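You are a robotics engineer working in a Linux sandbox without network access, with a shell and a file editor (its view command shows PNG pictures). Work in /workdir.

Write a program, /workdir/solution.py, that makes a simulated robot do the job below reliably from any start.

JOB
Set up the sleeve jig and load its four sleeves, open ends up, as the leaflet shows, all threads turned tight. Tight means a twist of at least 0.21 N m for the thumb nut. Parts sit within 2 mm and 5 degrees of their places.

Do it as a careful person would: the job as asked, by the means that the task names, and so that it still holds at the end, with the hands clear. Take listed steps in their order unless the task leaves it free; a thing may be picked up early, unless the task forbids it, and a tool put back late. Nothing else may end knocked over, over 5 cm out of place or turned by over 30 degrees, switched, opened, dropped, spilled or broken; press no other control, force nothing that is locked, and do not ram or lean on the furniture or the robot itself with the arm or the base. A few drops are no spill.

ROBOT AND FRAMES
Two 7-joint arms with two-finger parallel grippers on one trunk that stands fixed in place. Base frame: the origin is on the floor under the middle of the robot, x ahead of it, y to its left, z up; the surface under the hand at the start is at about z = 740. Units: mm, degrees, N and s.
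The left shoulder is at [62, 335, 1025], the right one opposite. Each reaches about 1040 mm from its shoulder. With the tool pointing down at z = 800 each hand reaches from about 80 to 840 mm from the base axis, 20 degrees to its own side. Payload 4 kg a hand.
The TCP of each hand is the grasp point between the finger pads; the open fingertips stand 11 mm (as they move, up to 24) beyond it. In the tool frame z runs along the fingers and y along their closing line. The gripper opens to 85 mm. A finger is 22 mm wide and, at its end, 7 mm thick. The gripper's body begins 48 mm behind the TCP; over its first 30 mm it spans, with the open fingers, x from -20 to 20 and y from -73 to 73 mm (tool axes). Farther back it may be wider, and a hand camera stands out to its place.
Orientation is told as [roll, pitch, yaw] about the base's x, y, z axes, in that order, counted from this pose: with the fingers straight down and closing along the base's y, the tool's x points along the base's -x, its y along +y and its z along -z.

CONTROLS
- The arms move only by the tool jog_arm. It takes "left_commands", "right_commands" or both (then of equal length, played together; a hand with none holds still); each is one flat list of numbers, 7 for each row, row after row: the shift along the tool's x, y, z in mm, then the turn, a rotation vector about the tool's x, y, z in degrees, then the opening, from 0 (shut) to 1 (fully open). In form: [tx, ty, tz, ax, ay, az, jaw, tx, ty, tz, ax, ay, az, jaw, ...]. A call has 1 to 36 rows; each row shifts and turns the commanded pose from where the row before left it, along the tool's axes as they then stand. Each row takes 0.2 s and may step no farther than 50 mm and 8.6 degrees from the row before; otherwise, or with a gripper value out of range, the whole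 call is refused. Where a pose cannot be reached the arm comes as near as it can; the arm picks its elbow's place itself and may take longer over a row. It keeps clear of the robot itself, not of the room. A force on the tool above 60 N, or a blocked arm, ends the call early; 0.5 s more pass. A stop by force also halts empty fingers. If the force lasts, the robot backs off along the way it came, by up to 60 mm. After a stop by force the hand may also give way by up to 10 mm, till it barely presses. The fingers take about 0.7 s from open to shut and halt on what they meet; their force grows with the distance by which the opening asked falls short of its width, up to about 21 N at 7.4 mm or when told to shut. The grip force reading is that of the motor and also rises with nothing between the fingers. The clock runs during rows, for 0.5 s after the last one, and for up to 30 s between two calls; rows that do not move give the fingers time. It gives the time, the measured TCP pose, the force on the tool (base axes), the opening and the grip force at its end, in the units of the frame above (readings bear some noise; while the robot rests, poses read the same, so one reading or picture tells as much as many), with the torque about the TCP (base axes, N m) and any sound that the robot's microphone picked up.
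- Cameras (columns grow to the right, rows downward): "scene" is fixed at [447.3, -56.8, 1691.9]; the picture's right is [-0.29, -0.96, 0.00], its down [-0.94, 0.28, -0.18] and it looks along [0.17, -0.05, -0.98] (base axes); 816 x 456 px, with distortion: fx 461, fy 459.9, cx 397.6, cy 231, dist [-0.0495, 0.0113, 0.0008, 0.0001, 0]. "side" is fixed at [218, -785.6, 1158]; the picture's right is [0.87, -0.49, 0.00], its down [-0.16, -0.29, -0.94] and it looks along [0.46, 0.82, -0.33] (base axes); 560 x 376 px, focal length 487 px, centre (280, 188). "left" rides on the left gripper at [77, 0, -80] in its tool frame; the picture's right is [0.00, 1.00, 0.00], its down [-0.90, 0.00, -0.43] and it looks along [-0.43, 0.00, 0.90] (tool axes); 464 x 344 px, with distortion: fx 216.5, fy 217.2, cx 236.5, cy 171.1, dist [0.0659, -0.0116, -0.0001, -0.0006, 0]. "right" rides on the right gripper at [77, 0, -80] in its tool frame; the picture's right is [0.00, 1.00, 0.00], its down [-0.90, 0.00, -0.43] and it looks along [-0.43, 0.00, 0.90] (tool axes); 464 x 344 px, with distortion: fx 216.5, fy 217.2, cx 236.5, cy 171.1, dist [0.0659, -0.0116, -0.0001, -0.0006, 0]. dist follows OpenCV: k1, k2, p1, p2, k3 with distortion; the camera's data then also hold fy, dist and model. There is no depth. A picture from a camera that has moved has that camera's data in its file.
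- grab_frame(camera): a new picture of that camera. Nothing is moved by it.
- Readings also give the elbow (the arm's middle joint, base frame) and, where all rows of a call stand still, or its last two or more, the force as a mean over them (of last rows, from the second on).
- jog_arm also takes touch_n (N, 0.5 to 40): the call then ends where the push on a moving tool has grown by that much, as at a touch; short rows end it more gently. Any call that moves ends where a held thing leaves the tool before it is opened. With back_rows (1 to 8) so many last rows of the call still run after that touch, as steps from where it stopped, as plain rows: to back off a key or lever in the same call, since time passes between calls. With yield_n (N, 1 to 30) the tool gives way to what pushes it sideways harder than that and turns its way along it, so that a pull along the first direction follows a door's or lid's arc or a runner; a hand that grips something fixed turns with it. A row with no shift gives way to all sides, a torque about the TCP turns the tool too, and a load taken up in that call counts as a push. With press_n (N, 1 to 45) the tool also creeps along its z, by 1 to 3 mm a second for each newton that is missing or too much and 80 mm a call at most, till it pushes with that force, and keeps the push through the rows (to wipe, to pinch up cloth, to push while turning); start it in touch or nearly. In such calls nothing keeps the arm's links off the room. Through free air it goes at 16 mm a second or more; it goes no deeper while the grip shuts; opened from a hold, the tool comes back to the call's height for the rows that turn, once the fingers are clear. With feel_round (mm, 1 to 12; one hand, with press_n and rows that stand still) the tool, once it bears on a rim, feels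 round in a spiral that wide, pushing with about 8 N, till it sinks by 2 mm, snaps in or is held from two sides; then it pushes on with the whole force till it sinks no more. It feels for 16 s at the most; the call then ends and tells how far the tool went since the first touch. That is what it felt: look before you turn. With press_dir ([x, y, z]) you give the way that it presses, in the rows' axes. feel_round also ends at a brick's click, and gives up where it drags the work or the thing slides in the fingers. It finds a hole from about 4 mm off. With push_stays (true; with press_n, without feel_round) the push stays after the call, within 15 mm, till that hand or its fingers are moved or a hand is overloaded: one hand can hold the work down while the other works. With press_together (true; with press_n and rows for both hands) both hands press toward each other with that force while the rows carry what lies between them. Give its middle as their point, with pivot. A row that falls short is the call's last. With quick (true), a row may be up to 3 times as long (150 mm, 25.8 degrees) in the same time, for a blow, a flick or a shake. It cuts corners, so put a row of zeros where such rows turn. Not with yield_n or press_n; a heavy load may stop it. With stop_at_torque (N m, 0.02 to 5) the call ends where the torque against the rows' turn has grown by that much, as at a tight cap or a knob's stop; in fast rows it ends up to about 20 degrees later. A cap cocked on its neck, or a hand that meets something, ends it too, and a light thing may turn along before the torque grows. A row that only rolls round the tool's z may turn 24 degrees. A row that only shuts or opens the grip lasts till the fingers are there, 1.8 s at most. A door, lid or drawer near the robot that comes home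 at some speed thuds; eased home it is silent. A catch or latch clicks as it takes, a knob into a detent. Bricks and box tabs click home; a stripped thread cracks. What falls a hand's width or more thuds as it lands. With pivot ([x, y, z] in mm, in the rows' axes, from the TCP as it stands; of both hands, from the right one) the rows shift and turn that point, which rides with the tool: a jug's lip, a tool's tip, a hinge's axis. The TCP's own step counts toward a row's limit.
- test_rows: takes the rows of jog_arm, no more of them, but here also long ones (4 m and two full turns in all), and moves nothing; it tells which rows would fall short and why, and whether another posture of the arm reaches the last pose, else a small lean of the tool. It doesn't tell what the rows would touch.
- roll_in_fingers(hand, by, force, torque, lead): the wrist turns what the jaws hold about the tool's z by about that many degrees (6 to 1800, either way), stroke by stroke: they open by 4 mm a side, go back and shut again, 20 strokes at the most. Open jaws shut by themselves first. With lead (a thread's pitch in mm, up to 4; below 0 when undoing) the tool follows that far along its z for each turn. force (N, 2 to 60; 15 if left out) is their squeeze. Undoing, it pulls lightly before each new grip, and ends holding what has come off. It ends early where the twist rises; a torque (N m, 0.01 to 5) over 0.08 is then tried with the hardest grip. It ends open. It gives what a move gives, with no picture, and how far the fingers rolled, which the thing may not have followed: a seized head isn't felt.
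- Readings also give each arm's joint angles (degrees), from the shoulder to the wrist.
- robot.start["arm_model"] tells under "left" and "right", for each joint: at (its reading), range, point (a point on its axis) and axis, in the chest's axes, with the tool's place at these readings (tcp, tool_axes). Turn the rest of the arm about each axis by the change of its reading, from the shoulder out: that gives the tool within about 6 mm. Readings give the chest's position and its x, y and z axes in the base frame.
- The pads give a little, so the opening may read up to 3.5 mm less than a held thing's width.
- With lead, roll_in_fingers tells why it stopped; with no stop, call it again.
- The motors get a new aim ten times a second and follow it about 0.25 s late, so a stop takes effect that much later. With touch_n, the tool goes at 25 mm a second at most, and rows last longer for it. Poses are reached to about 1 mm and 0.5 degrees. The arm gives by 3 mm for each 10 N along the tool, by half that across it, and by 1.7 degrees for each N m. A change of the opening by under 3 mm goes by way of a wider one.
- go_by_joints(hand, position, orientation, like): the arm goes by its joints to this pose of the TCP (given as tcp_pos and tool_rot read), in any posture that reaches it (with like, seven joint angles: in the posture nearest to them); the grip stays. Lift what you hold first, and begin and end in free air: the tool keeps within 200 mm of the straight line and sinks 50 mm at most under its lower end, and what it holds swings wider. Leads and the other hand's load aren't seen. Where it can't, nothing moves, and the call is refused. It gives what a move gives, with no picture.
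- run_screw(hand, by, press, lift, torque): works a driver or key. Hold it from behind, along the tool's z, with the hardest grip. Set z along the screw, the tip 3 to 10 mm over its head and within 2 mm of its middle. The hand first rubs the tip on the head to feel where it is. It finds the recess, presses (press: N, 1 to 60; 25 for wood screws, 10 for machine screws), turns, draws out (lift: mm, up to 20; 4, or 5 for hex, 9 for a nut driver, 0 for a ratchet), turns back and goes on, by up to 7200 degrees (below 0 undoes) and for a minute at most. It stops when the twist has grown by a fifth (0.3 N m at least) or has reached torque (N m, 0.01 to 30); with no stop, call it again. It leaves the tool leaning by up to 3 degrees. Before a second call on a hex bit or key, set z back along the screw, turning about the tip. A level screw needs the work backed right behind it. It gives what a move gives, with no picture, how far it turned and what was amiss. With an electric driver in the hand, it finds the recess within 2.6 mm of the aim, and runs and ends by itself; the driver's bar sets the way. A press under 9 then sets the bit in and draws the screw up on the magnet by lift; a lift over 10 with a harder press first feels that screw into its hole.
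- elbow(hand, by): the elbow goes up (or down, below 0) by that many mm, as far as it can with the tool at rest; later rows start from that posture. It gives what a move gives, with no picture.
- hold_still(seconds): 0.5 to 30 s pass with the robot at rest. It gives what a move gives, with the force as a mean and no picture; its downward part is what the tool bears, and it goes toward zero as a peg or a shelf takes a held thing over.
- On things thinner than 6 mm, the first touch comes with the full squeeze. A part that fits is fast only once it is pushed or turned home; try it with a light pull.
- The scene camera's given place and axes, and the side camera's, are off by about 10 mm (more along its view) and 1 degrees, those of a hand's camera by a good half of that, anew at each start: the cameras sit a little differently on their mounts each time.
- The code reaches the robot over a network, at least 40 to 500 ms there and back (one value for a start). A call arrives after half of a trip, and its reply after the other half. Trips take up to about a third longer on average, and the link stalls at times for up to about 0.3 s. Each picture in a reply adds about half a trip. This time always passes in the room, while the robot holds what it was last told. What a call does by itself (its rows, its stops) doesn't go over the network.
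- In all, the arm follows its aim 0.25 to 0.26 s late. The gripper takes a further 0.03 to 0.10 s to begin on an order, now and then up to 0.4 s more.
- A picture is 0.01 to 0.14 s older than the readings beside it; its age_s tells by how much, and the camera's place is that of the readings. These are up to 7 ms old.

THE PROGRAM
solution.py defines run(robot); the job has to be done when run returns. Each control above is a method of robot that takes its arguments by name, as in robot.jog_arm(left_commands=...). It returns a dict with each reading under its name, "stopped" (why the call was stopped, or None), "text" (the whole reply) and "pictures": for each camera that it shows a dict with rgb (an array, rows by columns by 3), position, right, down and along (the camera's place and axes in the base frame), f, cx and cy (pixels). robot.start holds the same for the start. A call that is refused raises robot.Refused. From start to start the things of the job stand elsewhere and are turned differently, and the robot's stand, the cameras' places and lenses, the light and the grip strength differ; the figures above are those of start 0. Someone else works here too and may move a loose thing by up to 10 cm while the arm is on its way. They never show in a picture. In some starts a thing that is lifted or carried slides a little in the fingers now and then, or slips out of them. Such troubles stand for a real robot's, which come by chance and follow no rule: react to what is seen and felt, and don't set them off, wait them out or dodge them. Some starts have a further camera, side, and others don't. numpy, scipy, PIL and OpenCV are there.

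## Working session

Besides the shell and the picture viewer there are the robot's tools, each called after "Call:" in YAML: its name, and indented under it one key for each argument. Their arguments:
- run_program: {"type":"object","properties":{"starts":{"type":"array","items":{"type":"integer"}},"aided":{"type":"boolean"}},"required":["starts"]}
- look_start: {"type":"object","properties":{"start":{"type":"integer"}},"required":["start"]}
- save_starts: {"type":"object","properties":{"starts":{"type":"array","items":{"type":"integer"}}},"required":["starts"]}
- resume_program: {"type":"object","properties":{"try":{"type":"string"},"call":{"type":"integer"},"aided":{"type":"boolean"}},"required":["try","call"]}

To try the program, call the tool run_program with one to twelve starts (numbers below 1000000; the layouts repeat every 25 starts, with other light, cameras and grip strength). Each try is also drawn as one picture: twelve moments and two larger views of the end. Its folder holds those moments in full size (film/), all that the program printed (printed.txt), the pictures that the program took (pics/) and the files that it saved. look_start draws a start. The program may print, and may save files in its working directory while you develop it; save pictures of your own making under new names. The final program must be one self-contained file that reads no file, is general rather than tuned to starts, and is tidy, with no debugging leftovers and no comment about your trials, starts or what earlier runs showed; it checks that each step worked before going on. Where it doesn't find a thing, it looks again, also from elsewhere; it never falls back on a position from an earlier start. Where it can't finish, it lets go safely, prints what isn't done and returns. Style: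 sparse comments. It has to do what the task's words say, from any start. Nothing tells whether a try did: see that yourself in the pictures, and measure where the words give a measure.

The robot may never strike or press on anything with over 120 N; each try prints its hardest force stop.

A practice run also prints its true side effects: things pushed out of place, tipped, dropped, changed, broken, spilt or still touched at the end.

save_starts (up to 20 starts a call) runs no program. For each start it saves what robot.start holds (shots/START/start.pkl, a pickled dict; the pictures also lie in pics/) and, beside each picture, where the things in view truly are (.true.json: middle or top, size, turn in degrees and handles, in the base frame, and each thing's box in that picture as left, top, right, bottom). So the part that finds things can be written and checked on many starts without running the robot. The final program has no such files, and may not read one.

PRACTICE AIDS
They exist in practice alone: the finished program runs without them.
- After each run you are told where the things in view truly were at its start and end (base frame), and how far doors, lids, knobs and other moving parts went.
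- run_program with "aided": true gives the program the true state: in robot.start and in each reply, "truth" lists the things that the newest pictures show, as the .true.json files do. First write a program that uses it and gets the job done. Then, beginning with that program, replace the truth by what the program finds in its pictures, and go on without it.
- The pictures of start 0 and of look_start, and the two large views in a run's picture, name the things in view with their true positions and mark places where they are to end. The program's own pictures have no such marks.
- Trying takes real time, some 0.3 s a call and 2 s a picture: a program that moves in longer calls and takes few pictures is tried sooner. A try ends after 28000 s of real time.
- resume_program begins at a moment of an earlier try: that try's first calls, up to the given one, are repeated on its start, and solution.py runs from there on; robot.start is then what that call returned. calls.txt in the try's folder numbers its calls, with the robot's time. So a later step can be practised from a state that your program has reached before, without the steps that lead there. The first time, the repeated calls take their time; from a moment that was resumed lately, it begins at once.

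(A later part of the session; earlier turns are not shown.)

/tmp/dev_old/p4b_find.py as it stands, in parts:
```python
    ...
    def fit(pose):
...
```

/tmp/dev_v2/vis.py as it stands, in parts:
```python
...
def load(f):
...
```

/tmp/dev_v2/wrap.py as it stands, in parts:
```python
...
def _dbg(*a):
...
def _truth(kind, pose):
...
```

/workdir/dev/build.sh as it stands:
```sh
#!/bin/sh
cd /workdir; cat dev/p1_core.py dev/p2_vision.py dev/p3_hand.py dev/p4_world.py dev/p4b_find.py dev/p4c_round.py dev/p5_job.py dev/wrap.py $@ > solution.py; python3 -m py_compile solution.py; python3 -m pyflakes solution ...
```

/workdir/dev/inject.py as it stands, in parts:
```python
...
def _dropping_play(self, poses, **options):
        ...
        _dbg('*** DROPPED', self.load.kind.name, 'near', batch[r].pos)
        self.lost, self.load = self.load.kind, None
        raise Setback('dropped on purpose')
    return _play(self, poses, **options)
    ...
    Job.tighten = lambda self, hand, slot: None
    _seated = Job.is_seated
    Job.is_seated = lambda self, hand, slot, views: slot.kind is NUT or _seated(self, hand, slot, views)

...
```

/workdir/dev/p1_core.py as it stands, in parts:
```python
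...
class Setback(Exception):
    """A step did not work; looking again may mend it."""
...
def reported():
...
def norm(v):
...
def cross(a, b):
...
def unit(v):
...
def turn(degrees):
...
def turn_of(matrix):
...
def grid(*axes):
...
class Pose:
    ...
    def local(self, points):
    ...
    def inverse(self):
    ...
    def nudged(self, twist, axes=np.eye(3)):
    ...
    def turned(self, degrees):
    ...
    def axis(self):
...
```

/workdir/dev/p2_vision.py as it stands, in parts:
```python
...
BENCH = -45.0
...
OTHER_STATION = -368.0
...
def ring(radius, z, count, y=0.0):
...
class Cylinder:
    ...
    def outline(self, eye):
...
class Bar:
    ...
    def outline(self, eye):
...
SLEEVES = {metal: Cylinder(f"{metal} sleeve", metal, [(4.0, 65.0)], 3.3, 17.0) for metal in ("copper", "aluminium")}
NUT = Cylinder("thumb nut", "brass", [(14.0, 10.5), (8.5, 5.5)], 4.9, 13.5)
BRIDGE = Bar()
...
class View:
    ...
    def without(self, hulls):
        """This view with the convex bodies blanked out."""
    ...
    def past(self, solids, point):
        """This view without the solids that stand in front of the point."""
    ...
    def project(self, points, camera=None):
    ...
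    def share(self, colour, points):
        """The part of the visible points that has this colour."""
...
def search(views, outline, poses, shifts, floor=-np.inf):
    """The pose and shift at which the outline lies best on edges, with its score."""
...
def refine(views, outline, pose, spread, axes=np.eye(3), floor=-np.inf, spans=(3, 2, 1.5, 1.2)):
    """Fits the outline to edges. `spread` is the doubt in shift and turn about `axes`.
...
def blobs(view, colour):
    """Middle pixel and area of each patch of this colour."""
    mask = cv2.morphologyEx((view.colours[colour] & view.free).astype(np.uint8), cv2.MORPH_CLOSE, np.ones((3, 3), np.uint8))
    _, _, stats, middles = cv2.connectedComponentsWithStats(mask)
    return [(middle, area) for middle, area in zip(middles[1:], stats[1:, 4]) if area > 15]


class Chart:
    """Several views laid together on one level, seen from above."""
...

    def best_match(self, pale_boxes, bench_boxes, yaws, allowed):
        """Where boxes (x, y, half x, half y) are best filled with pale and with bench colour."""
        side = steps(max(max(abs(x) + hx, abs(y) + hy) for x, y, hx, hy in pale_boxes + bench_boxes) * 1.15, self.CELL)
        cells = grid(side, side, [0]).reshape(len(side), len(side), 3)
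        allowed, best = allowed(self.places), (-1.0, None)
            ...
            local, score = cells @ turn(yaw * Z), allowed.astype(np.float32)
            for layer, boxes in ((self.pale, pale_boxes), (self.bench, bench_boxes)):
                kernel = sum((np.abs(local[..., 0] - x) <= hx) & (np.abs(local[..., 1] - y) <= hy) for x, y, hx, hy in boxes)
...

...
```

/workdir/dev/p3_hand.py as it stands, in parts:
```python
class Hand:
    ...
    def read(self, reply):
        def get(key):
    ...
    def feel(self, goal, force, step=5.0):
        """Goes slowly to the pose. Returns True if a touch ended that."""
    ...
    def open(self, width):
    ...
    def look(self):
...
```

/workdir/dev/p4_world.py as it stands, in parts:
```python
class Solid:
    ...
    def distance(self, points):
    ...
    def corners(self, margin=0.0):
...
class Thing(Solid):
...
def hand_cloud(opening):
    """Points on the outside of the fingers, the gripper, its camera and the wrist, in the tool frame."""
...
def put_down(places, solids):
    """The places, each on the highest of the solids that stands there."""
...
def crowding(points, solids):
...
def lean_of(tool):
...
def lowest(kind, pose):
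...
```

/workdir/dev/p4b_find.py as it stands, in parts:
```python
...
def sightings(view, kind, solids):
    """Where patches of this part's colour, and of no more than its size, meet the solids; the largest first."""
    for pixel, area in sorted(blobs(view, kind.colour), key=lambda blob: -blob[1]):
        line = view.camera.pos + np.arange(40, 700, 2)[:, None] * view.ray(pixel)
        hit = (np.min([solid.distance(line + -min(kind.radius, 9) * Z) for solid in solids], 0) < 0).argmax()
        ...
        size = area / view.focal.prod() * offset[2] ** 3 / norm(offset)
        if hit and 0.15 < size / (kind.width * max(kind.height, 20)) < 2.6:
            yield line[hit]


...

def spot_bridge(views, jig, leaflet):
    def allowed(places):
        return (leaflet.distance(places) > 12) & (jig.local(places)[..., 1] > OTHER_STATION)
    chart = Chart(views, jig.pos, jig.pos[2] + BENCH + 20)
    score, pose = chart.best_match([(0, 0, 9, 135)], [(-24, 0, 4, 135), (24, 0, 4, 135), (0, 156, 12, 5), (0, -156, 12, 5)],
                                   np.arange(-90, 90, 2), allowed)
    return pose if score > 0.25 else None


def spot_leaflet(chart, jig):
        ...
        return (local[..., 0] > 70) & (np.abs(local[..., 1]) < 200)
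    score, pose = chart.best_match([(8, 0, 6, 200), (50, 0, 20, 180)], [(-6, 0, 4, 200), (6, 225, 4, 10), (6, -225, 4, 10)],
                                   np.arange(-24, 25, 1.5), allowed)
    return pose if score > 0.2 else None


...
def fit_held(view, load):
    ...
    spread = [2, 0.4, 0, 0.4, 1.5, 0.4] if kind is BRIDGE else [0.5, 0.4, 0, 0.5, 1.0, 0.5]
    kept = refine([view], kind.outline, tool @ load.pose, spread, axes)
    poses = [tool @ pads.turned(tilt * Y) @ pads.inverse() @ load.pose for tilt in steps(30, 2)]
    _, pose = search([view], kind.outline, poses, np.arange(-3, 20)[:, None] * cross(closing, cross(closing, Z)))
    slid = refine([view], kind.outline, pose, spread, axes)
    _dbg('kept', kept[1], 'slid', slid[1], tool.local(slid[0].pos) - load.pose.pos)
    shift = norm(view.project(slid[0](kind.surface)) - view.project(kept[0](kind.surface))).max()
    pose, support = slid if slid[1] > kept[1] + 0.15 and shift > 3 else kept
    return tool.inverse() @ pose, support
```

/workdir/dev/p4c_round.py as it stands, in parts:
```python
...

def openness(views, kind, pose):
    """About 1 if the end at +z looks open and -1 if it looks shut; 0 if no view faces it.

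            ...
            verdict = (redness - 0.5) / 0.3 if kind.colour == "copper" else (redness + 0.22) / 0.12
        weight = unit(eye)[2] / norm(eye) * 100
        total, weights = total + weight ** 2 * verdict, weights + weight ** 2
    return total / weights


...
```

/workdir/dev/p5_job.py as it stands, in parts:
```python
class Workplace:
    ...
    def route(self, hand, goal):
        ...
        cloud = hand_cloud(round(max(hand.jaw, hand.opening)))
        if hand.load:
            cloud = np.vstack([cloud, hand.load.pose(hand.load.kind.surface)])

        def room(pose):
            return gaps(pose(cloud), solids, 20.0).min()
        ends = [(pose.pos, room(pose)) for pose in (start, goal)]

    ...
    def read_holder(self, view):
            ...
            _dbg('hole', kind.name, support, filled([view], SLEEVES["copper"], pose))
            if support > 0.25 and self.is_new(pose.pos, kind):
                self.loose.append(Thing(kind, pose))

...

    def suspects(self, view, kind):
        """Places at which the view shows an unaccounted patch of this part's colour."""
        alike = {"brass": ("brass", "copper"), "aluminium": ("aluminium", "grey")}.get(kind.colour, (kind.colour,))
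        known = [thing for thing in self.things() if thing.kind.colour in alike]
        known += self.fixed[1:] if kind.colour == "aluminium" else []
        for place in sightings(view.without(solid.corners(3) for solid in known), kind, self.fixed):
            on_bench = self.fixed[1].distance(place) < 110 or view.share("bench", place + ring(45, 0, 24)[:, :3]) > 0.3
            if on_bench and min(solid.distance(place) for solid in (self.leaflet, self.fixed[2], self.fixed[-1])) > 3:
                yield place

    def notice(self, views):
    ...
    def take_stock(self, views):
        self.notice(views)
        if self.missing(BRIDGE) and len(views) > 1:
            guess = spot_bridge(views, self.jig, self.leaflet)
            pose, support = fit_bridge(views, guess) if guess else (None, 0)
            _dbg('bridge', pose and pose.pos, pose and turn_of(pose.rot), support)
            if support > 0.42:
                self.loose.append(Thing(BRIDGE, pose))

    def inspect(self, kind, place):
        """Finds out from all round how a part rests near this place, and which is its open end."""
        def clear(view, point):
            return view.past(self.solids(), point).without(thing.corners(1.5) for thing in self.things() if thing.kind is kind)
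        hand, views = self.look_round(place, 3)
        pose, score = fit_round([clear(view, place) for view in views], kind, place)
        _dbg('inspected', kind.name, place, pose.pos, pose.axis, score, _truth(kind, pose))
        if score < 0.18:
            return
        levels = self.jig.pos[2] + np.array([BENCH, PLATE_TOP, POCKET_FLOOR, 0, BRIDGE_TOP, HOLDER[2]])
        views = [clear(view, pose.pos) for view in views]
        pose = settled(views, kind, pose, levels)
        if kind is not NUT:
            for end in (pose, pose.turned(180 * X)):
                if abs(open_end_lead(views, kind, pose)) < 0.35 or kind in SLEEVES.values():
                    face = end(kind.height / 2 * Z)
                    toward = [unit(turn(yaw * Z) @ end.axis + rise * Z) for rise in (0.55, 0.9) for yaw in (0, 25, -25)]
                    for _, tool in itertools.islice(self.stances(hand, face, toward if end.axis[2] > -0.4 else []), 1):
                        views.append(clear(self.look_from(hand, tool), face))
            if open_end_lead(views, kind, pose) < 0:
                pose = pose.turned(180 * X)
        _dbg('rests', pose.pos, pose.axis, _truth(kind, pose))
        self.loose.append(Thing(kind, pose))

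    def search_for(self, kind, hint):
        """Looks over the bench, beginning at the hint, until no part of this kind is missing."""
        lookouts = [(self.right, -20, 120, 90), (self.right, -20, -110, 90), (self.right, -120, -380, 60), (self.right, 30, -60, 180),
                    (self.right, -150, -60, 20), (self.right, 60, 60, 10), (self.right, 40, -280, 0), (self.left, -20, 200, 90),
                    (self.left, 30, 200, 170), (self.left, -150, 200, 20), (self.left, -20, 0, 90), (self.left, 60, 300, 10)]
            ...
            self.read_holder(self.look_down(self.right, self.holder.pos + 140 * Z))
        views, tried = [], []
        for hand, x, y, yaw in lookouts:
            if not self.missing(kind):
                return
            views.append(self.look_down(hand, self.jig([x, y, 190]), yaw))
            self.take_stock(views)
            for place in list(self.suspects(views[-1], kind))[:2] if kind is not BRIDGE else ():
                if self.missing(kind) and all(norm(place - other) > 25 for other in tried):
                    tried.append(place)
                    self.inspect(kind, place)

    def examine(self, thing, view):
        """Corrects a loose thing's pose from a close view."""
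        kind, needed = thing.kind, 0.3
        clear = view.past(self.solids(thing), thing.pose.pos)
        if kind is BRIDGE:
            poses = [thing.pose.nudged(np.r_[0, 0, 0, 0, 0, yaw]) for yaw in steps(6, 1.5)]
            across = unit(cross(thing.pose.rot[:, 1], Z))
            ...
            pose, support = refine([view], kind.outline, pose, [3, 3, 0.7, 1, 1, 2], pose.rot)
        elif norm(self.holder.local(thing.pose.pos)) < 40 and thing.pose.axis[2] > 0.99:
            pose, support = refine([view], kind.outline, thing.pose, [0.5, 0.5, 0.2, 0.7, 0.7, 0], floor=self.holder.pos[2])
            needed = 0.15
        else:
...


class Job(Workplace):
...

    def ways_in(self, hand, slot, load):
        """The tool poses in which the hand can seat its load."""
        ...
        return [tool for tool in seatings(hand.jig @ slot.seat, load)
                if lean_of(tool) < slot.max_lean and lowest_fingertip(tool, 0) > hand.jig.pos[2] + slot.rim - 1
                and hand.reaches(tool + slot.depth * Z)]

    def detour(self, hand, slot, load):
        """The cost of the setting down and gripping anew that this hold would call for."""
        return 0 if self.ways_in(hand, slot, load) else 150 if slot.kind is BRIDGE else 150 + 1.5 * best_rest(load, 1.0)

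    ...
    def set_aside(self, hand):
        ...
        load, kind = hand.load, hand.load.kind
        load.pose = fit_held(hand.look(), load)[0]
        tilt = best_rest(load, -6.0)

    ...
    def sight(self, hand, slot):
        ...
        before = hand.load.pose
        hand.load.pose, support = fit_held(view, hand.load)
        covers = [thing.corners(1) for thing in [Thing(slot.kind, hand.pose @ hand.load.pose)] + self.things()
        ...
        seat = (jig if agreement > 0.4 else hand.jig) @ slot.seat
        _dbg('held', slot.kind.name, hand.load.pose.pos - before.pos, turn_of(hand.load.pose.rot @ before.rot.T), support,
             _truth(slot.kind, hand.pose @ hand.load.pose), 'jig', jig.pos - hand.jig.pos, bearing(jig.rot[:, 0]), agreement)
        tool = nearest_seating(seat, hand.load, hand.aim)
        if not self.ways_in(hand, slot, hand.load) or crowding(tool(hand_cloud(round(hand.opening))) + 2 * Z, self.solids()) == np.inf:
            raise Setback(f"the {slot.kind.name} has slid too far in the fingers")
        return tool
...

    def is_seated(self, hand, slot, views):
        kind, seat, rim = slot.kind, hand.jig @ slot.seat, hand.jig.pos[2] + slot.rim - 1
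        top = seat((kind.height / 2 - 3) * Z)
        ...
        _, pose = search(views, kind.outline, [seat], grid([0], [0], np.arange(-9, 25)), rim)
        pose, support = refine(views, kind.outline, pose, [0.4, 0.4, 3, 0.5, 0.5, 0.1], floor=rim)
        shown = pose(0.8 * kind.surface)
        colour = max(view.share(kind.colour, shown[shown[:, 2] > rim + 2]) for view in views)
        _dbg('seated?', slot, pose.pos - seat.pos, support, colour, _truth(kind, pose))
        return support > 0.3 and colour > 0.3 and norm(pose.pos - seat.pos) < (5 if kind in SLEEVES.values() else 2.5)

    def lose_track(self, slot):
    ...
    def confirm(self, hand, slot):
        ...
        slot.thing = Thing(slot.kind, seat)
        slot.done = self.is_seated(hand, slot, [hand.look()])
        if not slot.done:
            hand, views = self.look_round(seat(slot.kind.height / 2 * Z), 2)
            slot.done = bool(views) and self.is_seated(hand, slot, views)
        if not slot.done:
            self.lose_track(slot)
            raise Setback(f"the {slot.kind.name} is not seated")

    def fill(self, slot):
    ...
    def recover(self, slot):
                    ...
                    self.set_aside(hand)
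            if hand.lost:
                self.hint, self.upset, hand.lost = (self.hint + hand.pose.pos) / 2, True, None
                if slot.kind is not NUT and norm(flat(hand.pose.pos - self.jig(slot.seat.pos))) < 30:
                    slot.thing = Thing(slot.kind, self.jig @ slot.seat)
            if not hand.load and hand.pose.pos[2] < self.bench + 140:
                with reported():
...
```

```bash
cd /workdir; python3 - <<'E'
def sub(f,*pairs):
    s=open(f).read()
    for a,b in pairs:
        assert s.count(a)==1,(f,a,s.count(a))
        s=s.replace(a,b)
    open(f,'w').write(s)
sub('dev/p2_vision.py',
('''    """Middle pixel and area of each patch of this colour."""''','''    """Area, middle pixel and thickness of each patch of this colour, the largest first."""'''),
('''    _, _, stats, middles = cv2.connectedComponentsWithStats(mask)
    return [(middle, area) for middle, area in zip(middles[1:], stats[1:, 4]) if area > 15]
''','''    _, labels, stats, middles = cv2.connectedComponentsWithStats(mask)
    depth, areas = cv2.distanceTransform(mask, cv2.DIST_L2, 3), stats[:, 4]
    return [(areas[i], middles[i], 2 * depth[labels == i].max()) for i in np.argsort(-areas) if i and areas[i] > 15]
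'''),
('''    def best_match(self, pale_boxes, bench_boxes, yaws, allowed):
        """Where boxes (x, y, half x, half y) are best filled with pale and with bench colour."""
        side = steps(max(max(abs(x) + hx, abs(y) + hy) for x, y, hx, hy in pale_boxes + bench_boxes) * 1.15, self.CELL)
''','''    def best_match(self, pale_boxes, surround, other_boxes, yaws, allowed):
        """Where boxes (x, y, half x, half y) are best filled with pale colour, and the other ones with the surround."""
        side = steps(max(max(abs(x) + hx, abs(y) + hy) for x, y, hx, hy in pale_boxes + other_boxes) * 1.15, self.CELL)
'''),
("((self.pale, pale_boxes), (self.bench, bench_boxes))","((self.pale, pale_boxes), (surround, other_boxes))"))
sub('dev/p4b_find.py',
('''    for pixel, area in sorted(blobs(view, kind.colour), key=lambda blob: -blob[1]):
''','''    for area, pixel, thickness in blobs(view, kind.colour):
'''),
('''        if hit and 0.15 < size / (kind.width * max(kind.height, 20)) < 2.6:
''','''        if hit and 0.15 < size / (kind.width * max(kind.height, 20)) < 2.6 and thickness * (size / area) ** 0.5 < 2 * kind.width:
'''),
('''def spot_bridge(views, jig, leaflet):
    def allowed(places):
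        return (leaflet.distance(places) > 12) & (jig.local(places)[..., 1] > OTHER_STATION)
    chart = Chart(views, jig.pos, jig.pos[2] + BENCH + 20)
    score, pose = chart.best_match([(0, 0, 9, 135)], [(-24, 0, 4, 135), (24, 0, 4, 135), (0, 156, 12, 5), (0, -156, 12, 5)],
                                   np.arange(-90, 90, 2), allowed)
    return pose if score > 0.25 else None
''','''def fit_fallen_bridge(views, guess):
    poses = [guess.nudged(np.r_[0, 0, 0, pitch, 0, yaw], guess.rot).turned(roll * Y)
             for roll in steps(50, 25) for pitch in steps(21, 3.5) for yaw in steps(6, 1.5)]
    _, pose = search(views, BRIDGE.outline, poses, grid(steps(12, 2.5), [0], steps(20, 4)) @ guess.rot.T)
    _, pose = search(views, BRIDGE.outline, [pose], grid([0], steps(60, 1.5), [0]) @ pose.rot.T)
    return fit_bridge(views, pose)


def spot_bridge(views, jig, leaflet, fallen):
    """Fits of the bridge as it lies on the mat, or, if it has fallen, on the jig."""
    def allowed(places):
        return (leaflet.distance(places) > 12) & (jig.local(places)[..., 1] > OTHER_STATION)
    body, around = [(0, 0, 9, 135)], [(-24, 0, 4, 135), (24, 0, 4, 135), (0, 156, 12, 5), (0, -156, 12, 5)]
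    chart = Chart(views, jig.pos, jig.pos[2] + BENCH + 20)
    score, guess = chart.best_match(body, chart.bench, around, np.arange(-90, 90, 2), allowed)
    if score > 0.25:
        yield fit_bridge(views, guess)
    for level in (15, -15) if fallen else ():
        chart = Chart(views, jig.pos, jig.pos[2] + level, 330)
        yield fit_fallen_bridge(views, chart.best_match(body, 1 - chart.pale, around, np.arange(-90, 90, 2), allowed)[1])
'''),
("(50, 0, 20, 180)], [(-6, 0, 4, 200), (6, 225, 4, 10), (6, -225, 4, 10)],\n                                   np.arange","(50, 0, 20, 180)],\n                                   chart.bench, [(-6, 0, 4, 200), (6, 225, 4, 10), (6, -225, 4, 10)], np.arange"),
('''    kept = refine([view], kind.outline, tool @ load.pose, spread, axes)
    poses = [tool @ pads.turned(tilt * Y) @ pads.inverse() @ load.pose for tilt in steps(30, 2)]
    _, pose = search([view], kind.outline, poses, np.arange(-3, 20)[:, None] * cross(closing, cross(closing, Z)))
    slid = refine([view], kind.outline, pose, spread, axes)
    _dbg('kept', kept[1], 'slid', slid[1], tool.local(slid[0].pos) - load.pose.pos)
    shift = norm(view.project(slid[0](kind.surface)) - view.project(kept[0](kind.surface))).max()
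    pose, support = slid if slid[1] > kept[1] + 0.15 and shift > 3 else kept
    return tool.inverse() @ pose, support
''','''
    def telling(eye):
        """The edges that such a slide moves."""
        model = kind.outline(eye)
        return model[(np.abs(model[:, 3:] @ load.pose.rot[1]) > 0.4) | (kind is BRIDGE)]
    poses = [tool @ pads.turned(tilt * Y) @ pads.inverse() @ load.pose for tilt in sorted(steps(30, 1.5), key=abs)]
    _, found = search([view], telling, poses, np.arange(-3, 20)[:, None] * cross(closing, cross(closing, Z)))
    kept, slid = (refine([view], kind.outline, pose, spread, axes, spans=(2, 1.5, 1.2))[0] for pose in (tool @ load.pose, found))
    scores = [search([view], telling, [pose], np.zeros((1, 3)))[0] for pose in (kept, slid)]
    shift = norm(view.project(slid(kind.surface)) - view.project(kept(kind.surface))).max()
    _dbg('kept', scores[0], 'slid', scores[1], tool.local(slid.pos) - load.pose.pos, turn_of(slid.rot @ kept.rot.T), shift)
    return tool.inverse() @ (slid if scores[1] > 1.3 * scores[0] + 0.03 and shift > 3 else kept)
'''))
sub('dev/p4c_round.py',
('''def openness(''','''def fit_by_edges(views, kind, place, solids):
    """Like fit_round, for a part that does not stand out by its colour."""
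    places = put_down(place + grid(steps(54, 1.8), steps(54, 1.8), [0]), solids)
    return max(((0.43 * support, pose) for pose, support in fits_at_rest(views, kind, places)), key=lambda fit: fit[0])


def openness('''),
('''        weight = unit(eye)[2] / norm(eye) * 100
        total, weights = total + weight ** 2 * verdict, weights + weight ** 2
''','''        weight = (100 * unit(eye)[2] / norm(eye)) ** 4
        total, weights = total + weight * verdict, weights + weight
'''))
sub('dev/p5_job.py',
("if support > 0.25 and self.is_new(pose.pos, kind):","if support > (0.38 if self.upset and kind.colour == \"aluminium\" else 0.25) and self.is_new(pose.pos, kind):"),
('''        alike = {"brass": ("brass", "copper"), "aluminium": ("aluminium", "grey")}.get(kind.colour, (kind.colour,))
        known = [thing for thing in self.things() if thing.kind.colour in alike]
        known += self.fixed[1:] if kind.colour == "aluminium" else []
        for place in sightings(view.without(solid.corners(3) for solid in known), kind, self.fixed):
            on_bench = self.fixed[1].distance(place) < 110 or view.share("bench", place + ring(45, 0, 24)[:, :3]) > 0.3
            if on_bench and min(solid.distance(place) for solid in (self.leaflet, self.fixed[2], self.fixed[-1])) > 3:
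                yield place
''','''        for place in sightings(view.without(self.look_alikes(kind)), kind, self.fixed):
            on_bench = self.fixed[1].distance(place) < 110 or view.share("bench", place + ring(45, 0, 24)[:, :3]) > 0.5
            if on_bench and min(solid.distance(place) for solid in (self.leaflet, self.fixed[2], self.fixed[-1])) > 3:
                yield place
'''),
('''    def suspects(self, view, kind):''','''    def look_alikes(self, kind):
        """The hulls of known things that have about this part's colour."""
        alike = {"brass": ("brass", "copper"), "copper": ("copper", "brass", "red"), "aluminium": ("aluminium", "grey")}
        known = [thing for thing in self.things() if thing.kind.colour in alike.get(kind.colour, (kind.colour,))]
        return [solid.corners(2.5) for solid in known + (self.fixed[2:] if kind.colour == "aluminium" else [])]

    def suspects(self, view, kind):'''),
('''        if self.missing(BRIDGE) and len(views) > 1:
            guess = spot_bridge(views, self.jig, self.leaflet)
            pose, support = fit_bridge(views, guess) if guess else (None, 0)
            _dbg('bridge', pose and pose.pos, pose and turn_of(pose.rot), support)
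            if support > 0.42:
                self.loose.append(Thing(BRIDGE, pose))
''','''        if self.missing(BRIDGE) and len(views) > 1:
            for pose, support in spot_bridge(views, self.jig, self.leaflet, self.upset and len(views) < 6):
                _dbg('bridge', pose.pos, turn_of(pose.rot), support, _truth(BRIDGE, pose))
                if support > 0.42:
                    self.loose.append(Thing(BRIDGE, pose))
                    break
'''))
s=open('dev/p5_job.py').read()
a=s.index("    def inspect(self"); b=s.index("    def search_for(")
s=s[:a]+'''    def inspect(self, kind, place):
        """Finds out from all round how a part rests near this place, and which is its open end."""
        def clear(view, point):
            others = [thing for thing in self.things() if thing.kind.width == kind.width]
            return view.past(self.solids(), point).without(thing.corners(1.5) for thing in others)
        hand, views = self.look_round(place, 3)
        cleared = [clear(view, place) for view in views]
        score, pose = fit_round(cleared, kind, place, self.solids(), self.look_alikes(kind))
        if score < 0.18 and kind.colour == "aluminium" and len(views) > 1:
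            score, pose = fit_by_edges(cleared, kind, place, self.solids())
        _dbg('inspected', kind.name, place, pose.pos, pose.axis, score, _truth(kind, pose))
        if score < 0.18:
            return
        if kind is not NUT:
            views = [clear(view, pose.pos) for view in views]
            for end in (pose, pose.turned(180 * X)):
                if end.axis[2] > -0.4 and abs(open_end_lead(views, kind, pose)) < 1.6:
                    face = end(kind.height / 2 * Z)
                    toward = [unit(turn(yaw * Z) @ end.axis + rise * Z) for rise in (0.55, 0.9) for yaw in (0, 25, -25)]
                    tools = [tool for _, tool in self.stances(hand, face, toward)]
                    for tool in sorted(tools, key=lambda tool: round(norm(tool(hand.eye) - face)))[:1]:
                        views.append(clear(self.look_from(hand, tool), face))
            if open_end_lead(views, kind, pose) < 0:
                pose = pose.turned(180 * X)
        _dbg('rests', pose.pos, pose.axis, _truth(kind, pose))
        self.loose.append(Thing(kind, pose))

'''+s[b:]
open('dev/p5_job.py','w').write(s)
sub('dev/p5_job.py',
('''        views, tried = [], []
        for hand, x, y, yaw in lookouts:
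            if not self.missing(kind):
                return
            views.append(self.look_down(hand, self.jig([x, y, 190]), yaw))
            self.take_stock(views)
            for place in list(self.suspects(views[-1], kind))[:2] if kind is not BRIDGE else ():
                if self.missing(kind) and all(norm(place - other) > 25 for other in tried):
                    tried.append(place)
                    self.inspect(kind, place)
''','''        views, tried = [], []
        for hand, x, y, yaw in lookouts:
            if not self.missing(kind):
                return
            views.append(self.look_down(hand, self.jig([x, y, 190]), yaw))
            self.take_stock(views)
            places = list(self.suspects(views[-1], kind))[:2] if kind is not BRIDGE else []
            if kind.colour == "aluminium" and len(views) in (2, 7):
                places += [self.holder.pos + 25 * Z] if len(views) == 2 else list(self.jig(grid([0], [-100, 0, 100], [20])))
            for place in places:
                if self.missing(kind) and all(norm(place - other) > 25 for other in tried):
                    tried.append(place)
                    self.inspect(kind, place)
'''),
('''        kind, needed = thing.kind, 0.3
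        clear = view.past(self.solids(thing), thing.pose.pos)
''','''        kind, needed = thing.kind, 0.3
        clear = view.past(self.solids(thing), thing.pose.pos)
        ground = put_down([thing.pose.pos], self.solids(thing))[0, 2]
'''),
('''        elif norm(self.holder.local(thing.pose.pos)) < 40 and thing.pose.axis[2] > 0.99:
            pose, support = refine([view], kind.outline, thing.pose, [0.5, 0.5, 0.2, 0.7, 0.7, 0], floor=self.holder.pos[2])
''','''        elif abs(thing.pose.axis[2]) > 0.99 and ground > lowest(kind, thing.pose) + 8:
            pose, support = refine([view], kind.outline, thing.pose, [0.5, 0.5, 0.2, 0.7, 0.7, 0], floor=ground)
'''),
('''    def ways_in(self, hand, slot, load):''','''    def ways_in(self, hand, slot, load, leeway=1.0):'''),
("if lean_of(tool) < slot.max_lean and","if lean_of(tool) < leeway * slot.max_lean and"),
("best_rest(load, 1.0)","best_rest(load, 0.0)"),
("load.pose = fit_held(hand.look(), load)[0]","load.pose = fit_held(hand.look(), load)"),
("hand.load.pose, support = fit_held(view, hand.load)","hand.load.pose = fit_held(view, hand.load)"),
("turn_of(hand.load.pose.rot @ before.rot.T), support,","turn_of(hand.load.pose.rot @ before.rot.T),"),
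('''        if not self.ways_in(hand, slot, hand.load) or crowding(tool(hand_cloud(round(hand.opening))) + 2 * Z, self.solids()) == np.inf:
''','''        blocked = crowding(tool(hand_cloud(round(hand.opening))) + 2 * Z, self.solids()) == np.inf
        if blocked or not self.ways_in(hand, slot, hand.load, 1.12):
'''),
('''        pose, support = refine(views, kind.outline, pose, [0.4, 0.4, 3, 0.5, 0.5, 0.1], floor=rim)
''','''        play = 1.2 if kind in SLEEVES.values() else 0.4
        pose, support = refine(views, kind.outline, pose, [play, play, 3, play, play, 0.1], floor=rim)
'''),
('''        _dbg('seated?', slot, pose.pos - seat.pos, support, colour, _truth(kind, pose))
        return support > 0.3 and colour > 0.3 and norm(pose.pos - seat.pos) < (5 if kind in SLEEVES.values() else 2.5)
''','''        opening = openness(views, kind, pose) if kind not in (BRIDGE, NUT) else 1.0
        _dbg('seated?', slot, pose.pos - seat.pos, support, colour, 'open', opening, _truth(kind, pose))
        return support > 0.3 and colour > 0.3 and norm(pose.pos - seat.pos) < (5 if kind in SLEEVES.values() else 2.5), opening
'''),
('''    def is_seated(self, hand, slot, views):
''','''    def judge(self, hand, slot, views):
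        """Whether the views show the part in its seat, and how open its upper end looks."""
'''),
('''        slot.done = self.is_seated(hand, slot, [hand.look()])
        if not slot.done:
            hand, views = self.look_round(seat(slot.kind.height / 2 * Z), 2)
            slot.done = bool(views) and self.is_seated(hand, slot, views)
        if not slot.done:
            self.lose_track(slot)
            raise Setback(f"the {slot.kind.name} is not seated")
''','''        seated, opening = self.judge(hand, slot, [hand.look()])
        if not seated or opening < 0.4:
            hand, views = self.look_round(seat(slot.kind.height / 2 * Z), 3)
            seated, opening = self.judge(hand, slot, views) if views else (seated, opening)
        if not seated:
            self.lose_track(slot)
            raise Setback(f"the {slot.kind.name} is not seated")
        if opening < 0:
            slot.thing = None
            self.loose.append(Thing(slot.kind, seat.turned(180 * X)))
            raise Setback(f"the {slot.kind.name} is upside down")
        slot.done = True
'''),
('''            if hand.lost:
''','''            if hand.load:
                with reported():
                    hand.feel(hand.aim + (self.bench - hand.aim.pos[2]) * Z, 3)
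                hand.lost, hand.load = hand.load or hand.lost, None
            if hand.lost:
'''),
("if not hand.load and hand.pose.pos[2] < self.bench + 140:","if hand.pose.pos[2] < self.bench + 140:"))
sub('dev/p3_hand.py',
('''                self.lost, self.load = self.load.kind, None
                raise Setback(f"the {self.lost.name} slipped out of the fingers")''','''                self.lost, self.load = self.load, None
                raise Setback(f"the {self.lost.kind.name} slipped out of the fingers")'''))
sub('dev/inject.py',("self.lost, self.load = self.load.kind, None","self.lost, self.load = self.load, None"),
('''    _seated = Job.is_seated
    Job.is_seated = lambda self, hand, slot, views: slot.kind is NUT or _seated(self, hand, slot, views)''','''    _seated = Job.judge
    Job.judge = lambda self, hand, slot, views: (True, 1) if slot.kind is NUT else _seated(self, hand, slot, views)'''))
E
sh dev/build.sh
cat > /tmp/t50.py <<'E'
exec(open('/workdir/dev/rec.py').read())
out=[]
g['_dbg']=lambda *a:out.append(a)
for run in sys.argv[1:]:
  for l in open(f'/workdir/runs/{run}/printed.txt'):
    m=re.match(r'\[(\d+) \d+\] held (.*?) \[(.*?)\] \[(.*?)\] (\S+) truth-est \[(.*?)\] tilt (\d+)',l)
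    if not m: continue
    n,name=int(m[1]),m[2]; k=K[name]; v,rep=view(run,n); q=tr(rep,name,v.tool.pos)
    if q['tilt'] not in (0,1,2,3,178,179,180): continue
    true=v.tool.inverse()@Pose(q['centre']); true.pos[1]=0
    if k is not BRIDGE:
        ax=unit(true.axis*[1,0,1]); true.rot=np.c_[cross(Y,ax),Y,ax]
    res=[]
    pads=Pose([0,0,14]); down=unit(v.tool.rot.T@-Z*[1,0,1])
    for slide,tilt in ((0,0),(4,0),(8,0),(0,8),(0,-8),(4,6)):
        before=pads.turned(-tilt*Y)@pads.inverse()@(true+-slide*down)
        p=fit_held(v,Thing(k,before)); foot=lambda p:p(-k.height/2*Z)
        e=(v.tool.rot@(foot(p)-foot(true)))
        res.append(f"{norm(e[:2]):4.1f}/{e[2]:5.1f} ({out[-1][1]:.2f} {out[-1][3]:.2f})")
    print(run[9:],n,name[:10].ljust(10),round(lean_of(v.tool)),*res)
E
(python3 /tmp/t50.py 012_start41 012_start58 011_start16 011_start33 > /tmp/a.txt &  python3 /tmp/t50.py  010_start5 010_start8 > /tmp/b.txt; wait); cat /tmp/a.txt /tmp/b.txt
```

```text
41 105 blue nest  0  0.2/  0.2 (0.80 0.81)  0.5/  1.0 (0.29 0.81)  0.5/  1.1 (0.08 0.80)  3.2/  0.2 (0.68 0.81)  0.7/  1.0 (0.53 0.82)  0.5/  1.0 (0.48 0.81)
41 123 red nest   0  0.3/  0.3 (0.76 0.73)  1.0/  0.9 (0.45 0.71)  0.4/  2.0 (0.09 0.73)  3.4/  0.1 (0.63 0.74)  3.3/  0.5 (0.57 0.74)  1.0/  0.9 (0.51 0.71)
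41 150 blue nest  36  0.1/ -0.1 (0.73 0.71)  2.4/  0.5 (0.36 0.73)  2.0/  0.5 (0.22 0.74)  3.6/  0.6 (0.72 0.71)  2.6/  0.4 (0.52 0.73)  2.4/  0.5 (0.18 0.73)
41 164 red nest   0  0.1/  0.0 (0.53 0.53)  0.1/  0.0 (0.20 0.53)  0.1/  0.0 (0.05 0.52)  0.7/ -0.0 (0.35 0.53)  0.4/  0.0 (0.30 0.54)  0.1/  0.0 (0.18 0.53)
41 198 guide brid 0  0.8/  0.5 (0.75 0.75)  0.4/  1.1 (0.45 0.75)  0.4/  1.1 (0.24 0.75)  0.8/  0.5 (0.42 0.75)  0.8/  0.5 (0.24 0.75)  0.4/  1.1 (0.43 0.75)
41 231 thumb nut  1  0.3/  0.0 (0.46 0.56)  0.7/ -0.1 (0.07 0.52)  0.5/ -1.1 (0.22 0.52)  0.9/ -0.1 (0.33 0.53)  1.9/ -0.1 (0.48 0.55)  0.7/ -0.1 (0.23 0.52)
41 275 thumb nut  0  0.3/  0.3 (0.64 0.62)  0.4/  0.9 (0.20 0.62)  0.3/  0.1 (0.02 0.66)  0.9/  1.0 (0.35 0.64)  1.6/  0.4 (0.56 0.64)  0.8/  3.8 (0.46 0.62)
41 288 aluminium  0  7.5/ -0.3 (0.13 0.45)  7.0/ -1.2 (0.06 0.46)  7.8/ -1.2 (0.07 0.39)  7.0/ -0.4 (0.12 0.39)  8.0/  0.6 (0.38 0.44)  7.0/ -1.2 (0.06 0.46)
41 348 copper sle 0  7.6/ -0.4 (0.21 0.53)  7.1/ -1.3 (0.11 0.56)  6.6/ -1.5 (-0.03 0.55)  7.3/ -0.5 (0.11 0.54)  7.9/  0.4 (0.54 0.52)  7.1/ -1.3 (0.08 0.56)
58 33 blue nest  10  0.4/  0.2 (0.47 0.63)  1.2/  0.9 (0.24 0.61)  1.1/  1.0 (-0.01 0.61)  3.5/ -0.0 (0.45 0.60)  1.2/  0.9 (0.25 0.62)  1.2/  0.9 (0.19 0.61)
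58 49 red nest   10  0.4/  0.1 (0.54 0.59)  1.8/  0.2 (0.23 0.56)  1.2/  0.3 (-0.04 0.57)  1.1/  0.1 (0.41 0.59)  1.3/  0.1 (0.27 0.57)  1.8/  0.2 (0.18 0.56)
58 68 blue nest  0  0.4/  0.2 (0.54 0.56)  0.2/  1.1 (0.26 0.56)  0.2/  1.1 (0.15 0.56)  3.3/  0.0 (0.51 0.53)  0.2/  1.0 (0.34 0.57)  0.2/  1.1 (0.27 0.56)
58 83 red nest   0  0.3/  0.2 (0.46 0.52)  0.2/  3.8 (0.40 0.53)  0.8/  1.8 (0.07 0.55)  3.6/  0.3 (0.46 0.51)  0.8/  1.8 (0.26 0.53)  0.5/  1.9 (0.33 0.53)
58 115 guide brid 0  0.0/ -0.0 (0.75 0.75)  0.0/  0.0 (0.43 0.75)  0.0/  0.0 (0.23 0.74)  0.0/  0.1 (0.39 0.75)  0.0/  0.0 (0.31 0.75)  0.0/  0.0 (0.38 0.74)
58 142 thumb nut  0  0.1/ -0.1 (0.70 0.70)  0.1/ -0.1 (-0.02 0.70)  0.1/ -0.1 (0.22 0.70)  1.6/  0.2 (0.62 0.69)  1.7/ -0.0 (0.55 0.69)  0.1/ -0.1 (0.28 0.70)
58 238 aluminium  0  8.7/ -0.2 (0.14 0.33)  8.1/ -1.2 (0.06 0.32)  7.7/ -1.4 (0.10 0.32)  8.4/ -0.3 (0.09 0.33)  7.9/  0.7 (0.26 0.33)  8.1/ -1.2 (-0.03 0.32)
58 262 copper sle 0  6.0/ -0.5 (0.22 0.44)  5.6/ -1.4 (0.07 0.45)  5.1/ -1.5 (0.11 0.44)  5.4/ -0.5 (0.20 0.44)  8.0/  0.4 (0.28 0.44)  5.6/ -1.4 (0.08 0.45)
58 310 aluminium  48  1.8/ -6.4 (0.21 0.52)  1.7/ -7.4 (0.19 0.53)  2.3/ -9.6 (0.03 0.51)  2.0/ -8.4 (0.20 0.54)  7.9/  2.4 (0.41 0.53)  1.7/ -7.3 (0.04 0.53)
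58 392 aluminium  48 20.7/ -2.5 (0.11 0.20) 19.1/ -2.9 (-0.03 0.22)  7.6/-12.2 (-0.15 0.22) 20.1/ -2.6 (-0.11 0.22) 36.4/  5.5 (0.18 0.31) 19.1/ -2.9 (-0.11 0.22)
58 411 copper sle 0  9.0/ -1.0 (0.21 0.42)  8.7/ -1.1 (0.14 0.38)  8.7/ -1.8 (0.01 0.41)  8.7/ -1.2 (0.12 0.41)  8.0/  0.5 (0.25 0.39)  8.7/ -1.1 (-0.03 0.38)
16 70 blue nest  20  0.2/  0.5 (0.69 0.70)  0.8/  1.2 (0.32 0.69)  0.2/  0.9 (0.18 0.69)  3.4/ -0.0 (0.53 0.70)  0.6/  1.2 (0.31 0.69)  0.8/  1.2 (0.24 0.69)
16 87 red nest   0  0.5/  0.4 (0.43 0.57)  0.1/  3.9 (0.43 0.57)  1.1/  2.8 (0.22 0.55)  1.8/  1.7 (0.37 0.58)  1.5/  1.8 (0.37 0.57)  1.9/  3.7 (0.44 0.57)
33 33 blue nest  10  0.2/  0.2 (0.41 0.44)  1.9/  0.2 (0.24 0.43)  0.4/  0.9 (0.00 0.42)  3.4/  0.0 (0.37 0.42)  1.9/  0.1 (0.29 0.44)  1.9/  0.2 (0.18 0.43)
5 33 blue nest  10  0.1/  0.0 (0.48 0.49)  1.1/  0.0 (0.23 0.52)  1.0/  0.1 (0.04 0.54)  3.5/  0.3 (0.41 0.50)  1.8/  0.1 (0.23 0.50)  1.1/  0.0 (0.23 0.52)
5 50 red nest   10  0.2/ -0.2 (0.70 0.75)  0.4/ -1.0 (0.17 0.75)  0.4/ -1.0 (0.09 0.76)  0.3/ -1.0 (0.34 0.75)  0.4/ -1.0 (0.49 0.75)  0.4/ -1.0 (0.19 0.75)
5 79 blue nest  20  0.3/  0.1 (0.55 0.50)  1.1/  1.0 (0.13 0.51)  2.4/  1.0 (0.31 0.50)  3.7/  0.7 (0.41 0.52)  0.4/  0.1 (0.26 0.52)  1.1/  1.0 (0.20 0.51)
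5 93 red nest   0  0.4/  0.1 (0.58 0.58)  0.4/  0.1 (0.19 0.58)  0.8/  0.1 (0.03 0.56)  0.5/  0.1 (0.41 0.58)  0.7/  0.1 (0.35 0.58)  0.4/  0.1 (0.25 0.58)
5 106 guide brid 2  0.4/  0.3 (0.55 0.56)  0.4/  0.3 (0.39 0.55)  0.4/  0.3 (0.17 0.55)  0.3/  0.4 (0.29 0.55)  0.2/  1.0 (0.34 0.54)  0.4/  0.3 (0.34 0.55)
5 120 thumb nut  0  0.2/  0.0 (0.46 0.52)  0.6/ -0.0 (0.16 0.56)  0.2/ -0.0 (0.11 0.54)  0.7/  0.1 (0.26 0.54)  1.4/ -0.0 (0.49 0.52)  0.6/ -0.0 (0.33 0.56)
5 135 thumb nut  0  0.1/  0.2 (0.46 0.52)  0.4/  0.1 (0.12 0.52)  0.2/ -0.8 (0.14 0.52)  0.6/  0.2 (0.31 0.52)  1.7/  0.2 (0.49 0.52)  0.4/  0.1 (0.31 0.52)
5 163 thumb nut  0  0.8/ -0.5 (0.64 0.66)  0.7/ -1.2 (-0.00 0.64)  0.6/ -1.2 (0.23 0.64)  0.8/ -1.2 (0.37 0.65)  0.7/ -1.2 (0.32 0.64)  0.7/ -1.2 (0.02 0.64)
5 172 thumb nut  1  0.8/ -0.6 (0.66 0.68)  0.6/ -1.1 (-0.03 0.68)  0.6/ -1.0 (0.17 0.67)  0.6/ -1.0 (0.42 0.67)  0.6/ -1.0 (0.35 0.67)  0.6/ -1.1 (-0.00 0.68)
5 187 thumb nut  0  0.5/ -0.4 (0.58 0.58)  0.2/ -1.0 (-0.03 0.57)  0.2/ -1.1 (0.23 0.57)  0.2/ -0.9 (0.38 0.58)  0.3/ -0.9 (0.40 0.57)  0.2/ -1.0 (0.07 0.57)
5 202 thumb nut  0  0.5/ -1.9 (0.36 0.57)  0.5/ -2.0 (0.01 0.57)  0.5/ -2.0 (0.17 0.57)  0.5/ -1.9 (0.30 0.57)  0.7/ -2.1 (0.25 0.55)  0.5/ -2.0 (-0.01 0.57)
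5 211 thumb nut  2  0.6/ -0.6 (0.56 0.55)  0.3/ -1.1 (-0.03 0.55)  0.3/ -1.1 (0.15 0.55)  0.3/ -1.2 (0.35 0.57)  0.3/ -1.1 (0.25 0.55)  0.3/ -1.1 (-0.03 0.55)
5 223 thumb nut  2  0.7/ -0.6 (0.62 0.63)  0.5/ -1.1 (-0.01 0.63)  0.4/ -1.1 (0.14 0.63)  0.5/ -1.1 (0.41 0.63)  0.5/ -1.1 (0.26 0.63)  0.5/ -1.1 (0.03 0.63)
5 238 thumb nut  0  0.3/ -0.3 (0.41 0.56)  0.3/ -2.0 (-0.03 0.56)  0.4/ -2.0 (0.18 0.56)  0.4/ -1.9 (0.34 0.55)  0.4/ -1.9 (0.25 0.56)  0.3/ -2.0 (-0.03 0.56)
5 247 thumb nut  1  0.1/ -0.1 (0.37 0.54)  0.6/ -1.3 (-0.03 0.54)  0.6/ -1.2 (0.14 0.53)  0.6/ -1.2 (0.28 0.54)  0.7/ -1.2 (0.24 0.54)  0.6/ -1.3 (-0.01 0.54)
5 259 thumb nut  0  0.6/ -0.5 (0.58 0.59)  0.4/ -1.1 (-0.04 0.59)  0.3/ -1.0 (0.17 0.59)  0.5/ -1.1 (0.38 0.60)  0.5/ -1.1 (0.25 0.59)  0.4/ -1.1 (0.01 0.59)
5 274 thumb nut  0  0.7/ -0.5 (0.54 0.55)  0.5/ -1.1 (-0.05 0.57)  0.4/ -1.2 (0.22 0.58)  0.4/ -1.1 (0.39 0.54)  0.7/ -1.1 (0.38 0.56)  0.5/ -1.1 (-0.00 0.57)
5 283 thumb nut  1  0.2/ -0.3 (0.47 0.62)  0.6/ -1.3 (-0.03 0.63)  0.6/ -1.3 (0.14 0.62)  0.7/ -1.3 (0.37 0.63)  0.6/ -1.3 (0.20 0.63)  0.6/ -1.3 (-0.03 0.63)
5 295 thumb nut  3  0.6/ -0.6 (0.63 0.65)  0.3/ -1.3 (-0.02 0.65)  0.3/ -1.2 (0.12 0.65)  0.3/ -1.2 (0.36 0.65)  0.4/ -1.2 (0.27 0.65)  0.3/ -1.3 (-0.04 0.65)
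5 310 thumb nut  0  0.8/ -0.5 (0.59 0.60)  0.6/ -1.1 (-0.04 0.59)  0.6/ -1.2 (0.19 0.60)  0.7/ -1.1 (0.32 0.59)  0.7/ -1.1 (0.27 0.59)  0.6/ -1.1 (0.01 0.59)
5 319 thumb nut  3  0.5/ -0.4 (0.62 0.60)  0.2/ -0.9 (-0.04 0.63)  0.3/ -1.0 (0.16 0.63)  0.6/ -0.9 (0.42 0.62)  0.7/ -0.8 (0.32 0.64)  0.2/ -0.9 (-0.02 0.63)
5 331 thumb nut  2  0.5/ -0.4 (0.62 0.62)  0.3/ -0.9 (-0.08 0.62)  0.3/ -1.0 (0.17 0.62)  1.3/  0.3 (0.46 0.61)  0.3/ -0.9 (0.30 0.62)  0.3/ -0.9 (-0.02 0.62)
5 346 thumb nut  0  0.3/ -2.1 (0.28 0.55)  0.3/ -2.2 (0.01 0.55)  0.1/ -2.0 (0.16 0.54)  0.3/ -2.1 (0.21 0.55)  0.4/ -2.1 (0.26 0.56)  0.3/ -2.2 (-0.01 0.55)
5 355 thumb nut  0  0.6/ -0.3 (0.58 0.60)  0.6/ -0.9 (-0.03 0.59)  0.6/ -1.0 (0.20 0.59)  0.8/ -0.3 (0.39 0.60)  0.7/ -0.3 (0.35 0.60)  0.6/ -0.9 (0.08 0.59)
8 32 blue nest  10  0.6/  0.4 (0.61 0.67)  1.1/  2.0 (0.45 0.66)  0.7/  2.9 (0.26 0.65)  3.7/  0.3 (0.57 0.68)  3.1/  0.6 (0.53 0.67)  1.1/  2.0 (0.47 0.66)
8 38 blue nest  11  0.7/  0.3 (0.71 0.70)  0.3/  3.8 (0.53 0.69)  0.4/  2.0 (0.25 0.69)  3.4/  0.3 (0.54 0.71)  3.2/  0.4 (0.52 0.70)  0.4/  1.9 (0.41 0.69)
8 54 red nest   11  0.6/ -0.4 (0.54 0.60)  0.8/ -1.1 (0.09 0.63)  0.8/ -1.1 (0.06 0.63)  1.4/ -1.2 (0.36 0.58)  1.1/ -1.2 (0.36 0.61)  0.8/ -1.1 (0.14 0.63)
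8 103 blue nest  36  0.2/ -0.1 (0.73 0.72)  1.9/  0.3 (0.28 0.74)  1.6/  0.4 (0.14 0.75)  3.9/  0.7 (0.65 0.73)  1.4/  0.3 (0.50 0.72)  1.9/  0.3 (0.16 0.74)
8 121 red nest   10  0.0/ -0.0 (0.59 0.59)  0.0/ -0.0 (0.19 0.59)  0.1/ -0.0 (-0.01 0.59)  0.1/ -0.0 (0.31 0.58)  0.3/ -0.1 (0.31 0.58)  0.0/ -0.0 (0.12 0.59)
```

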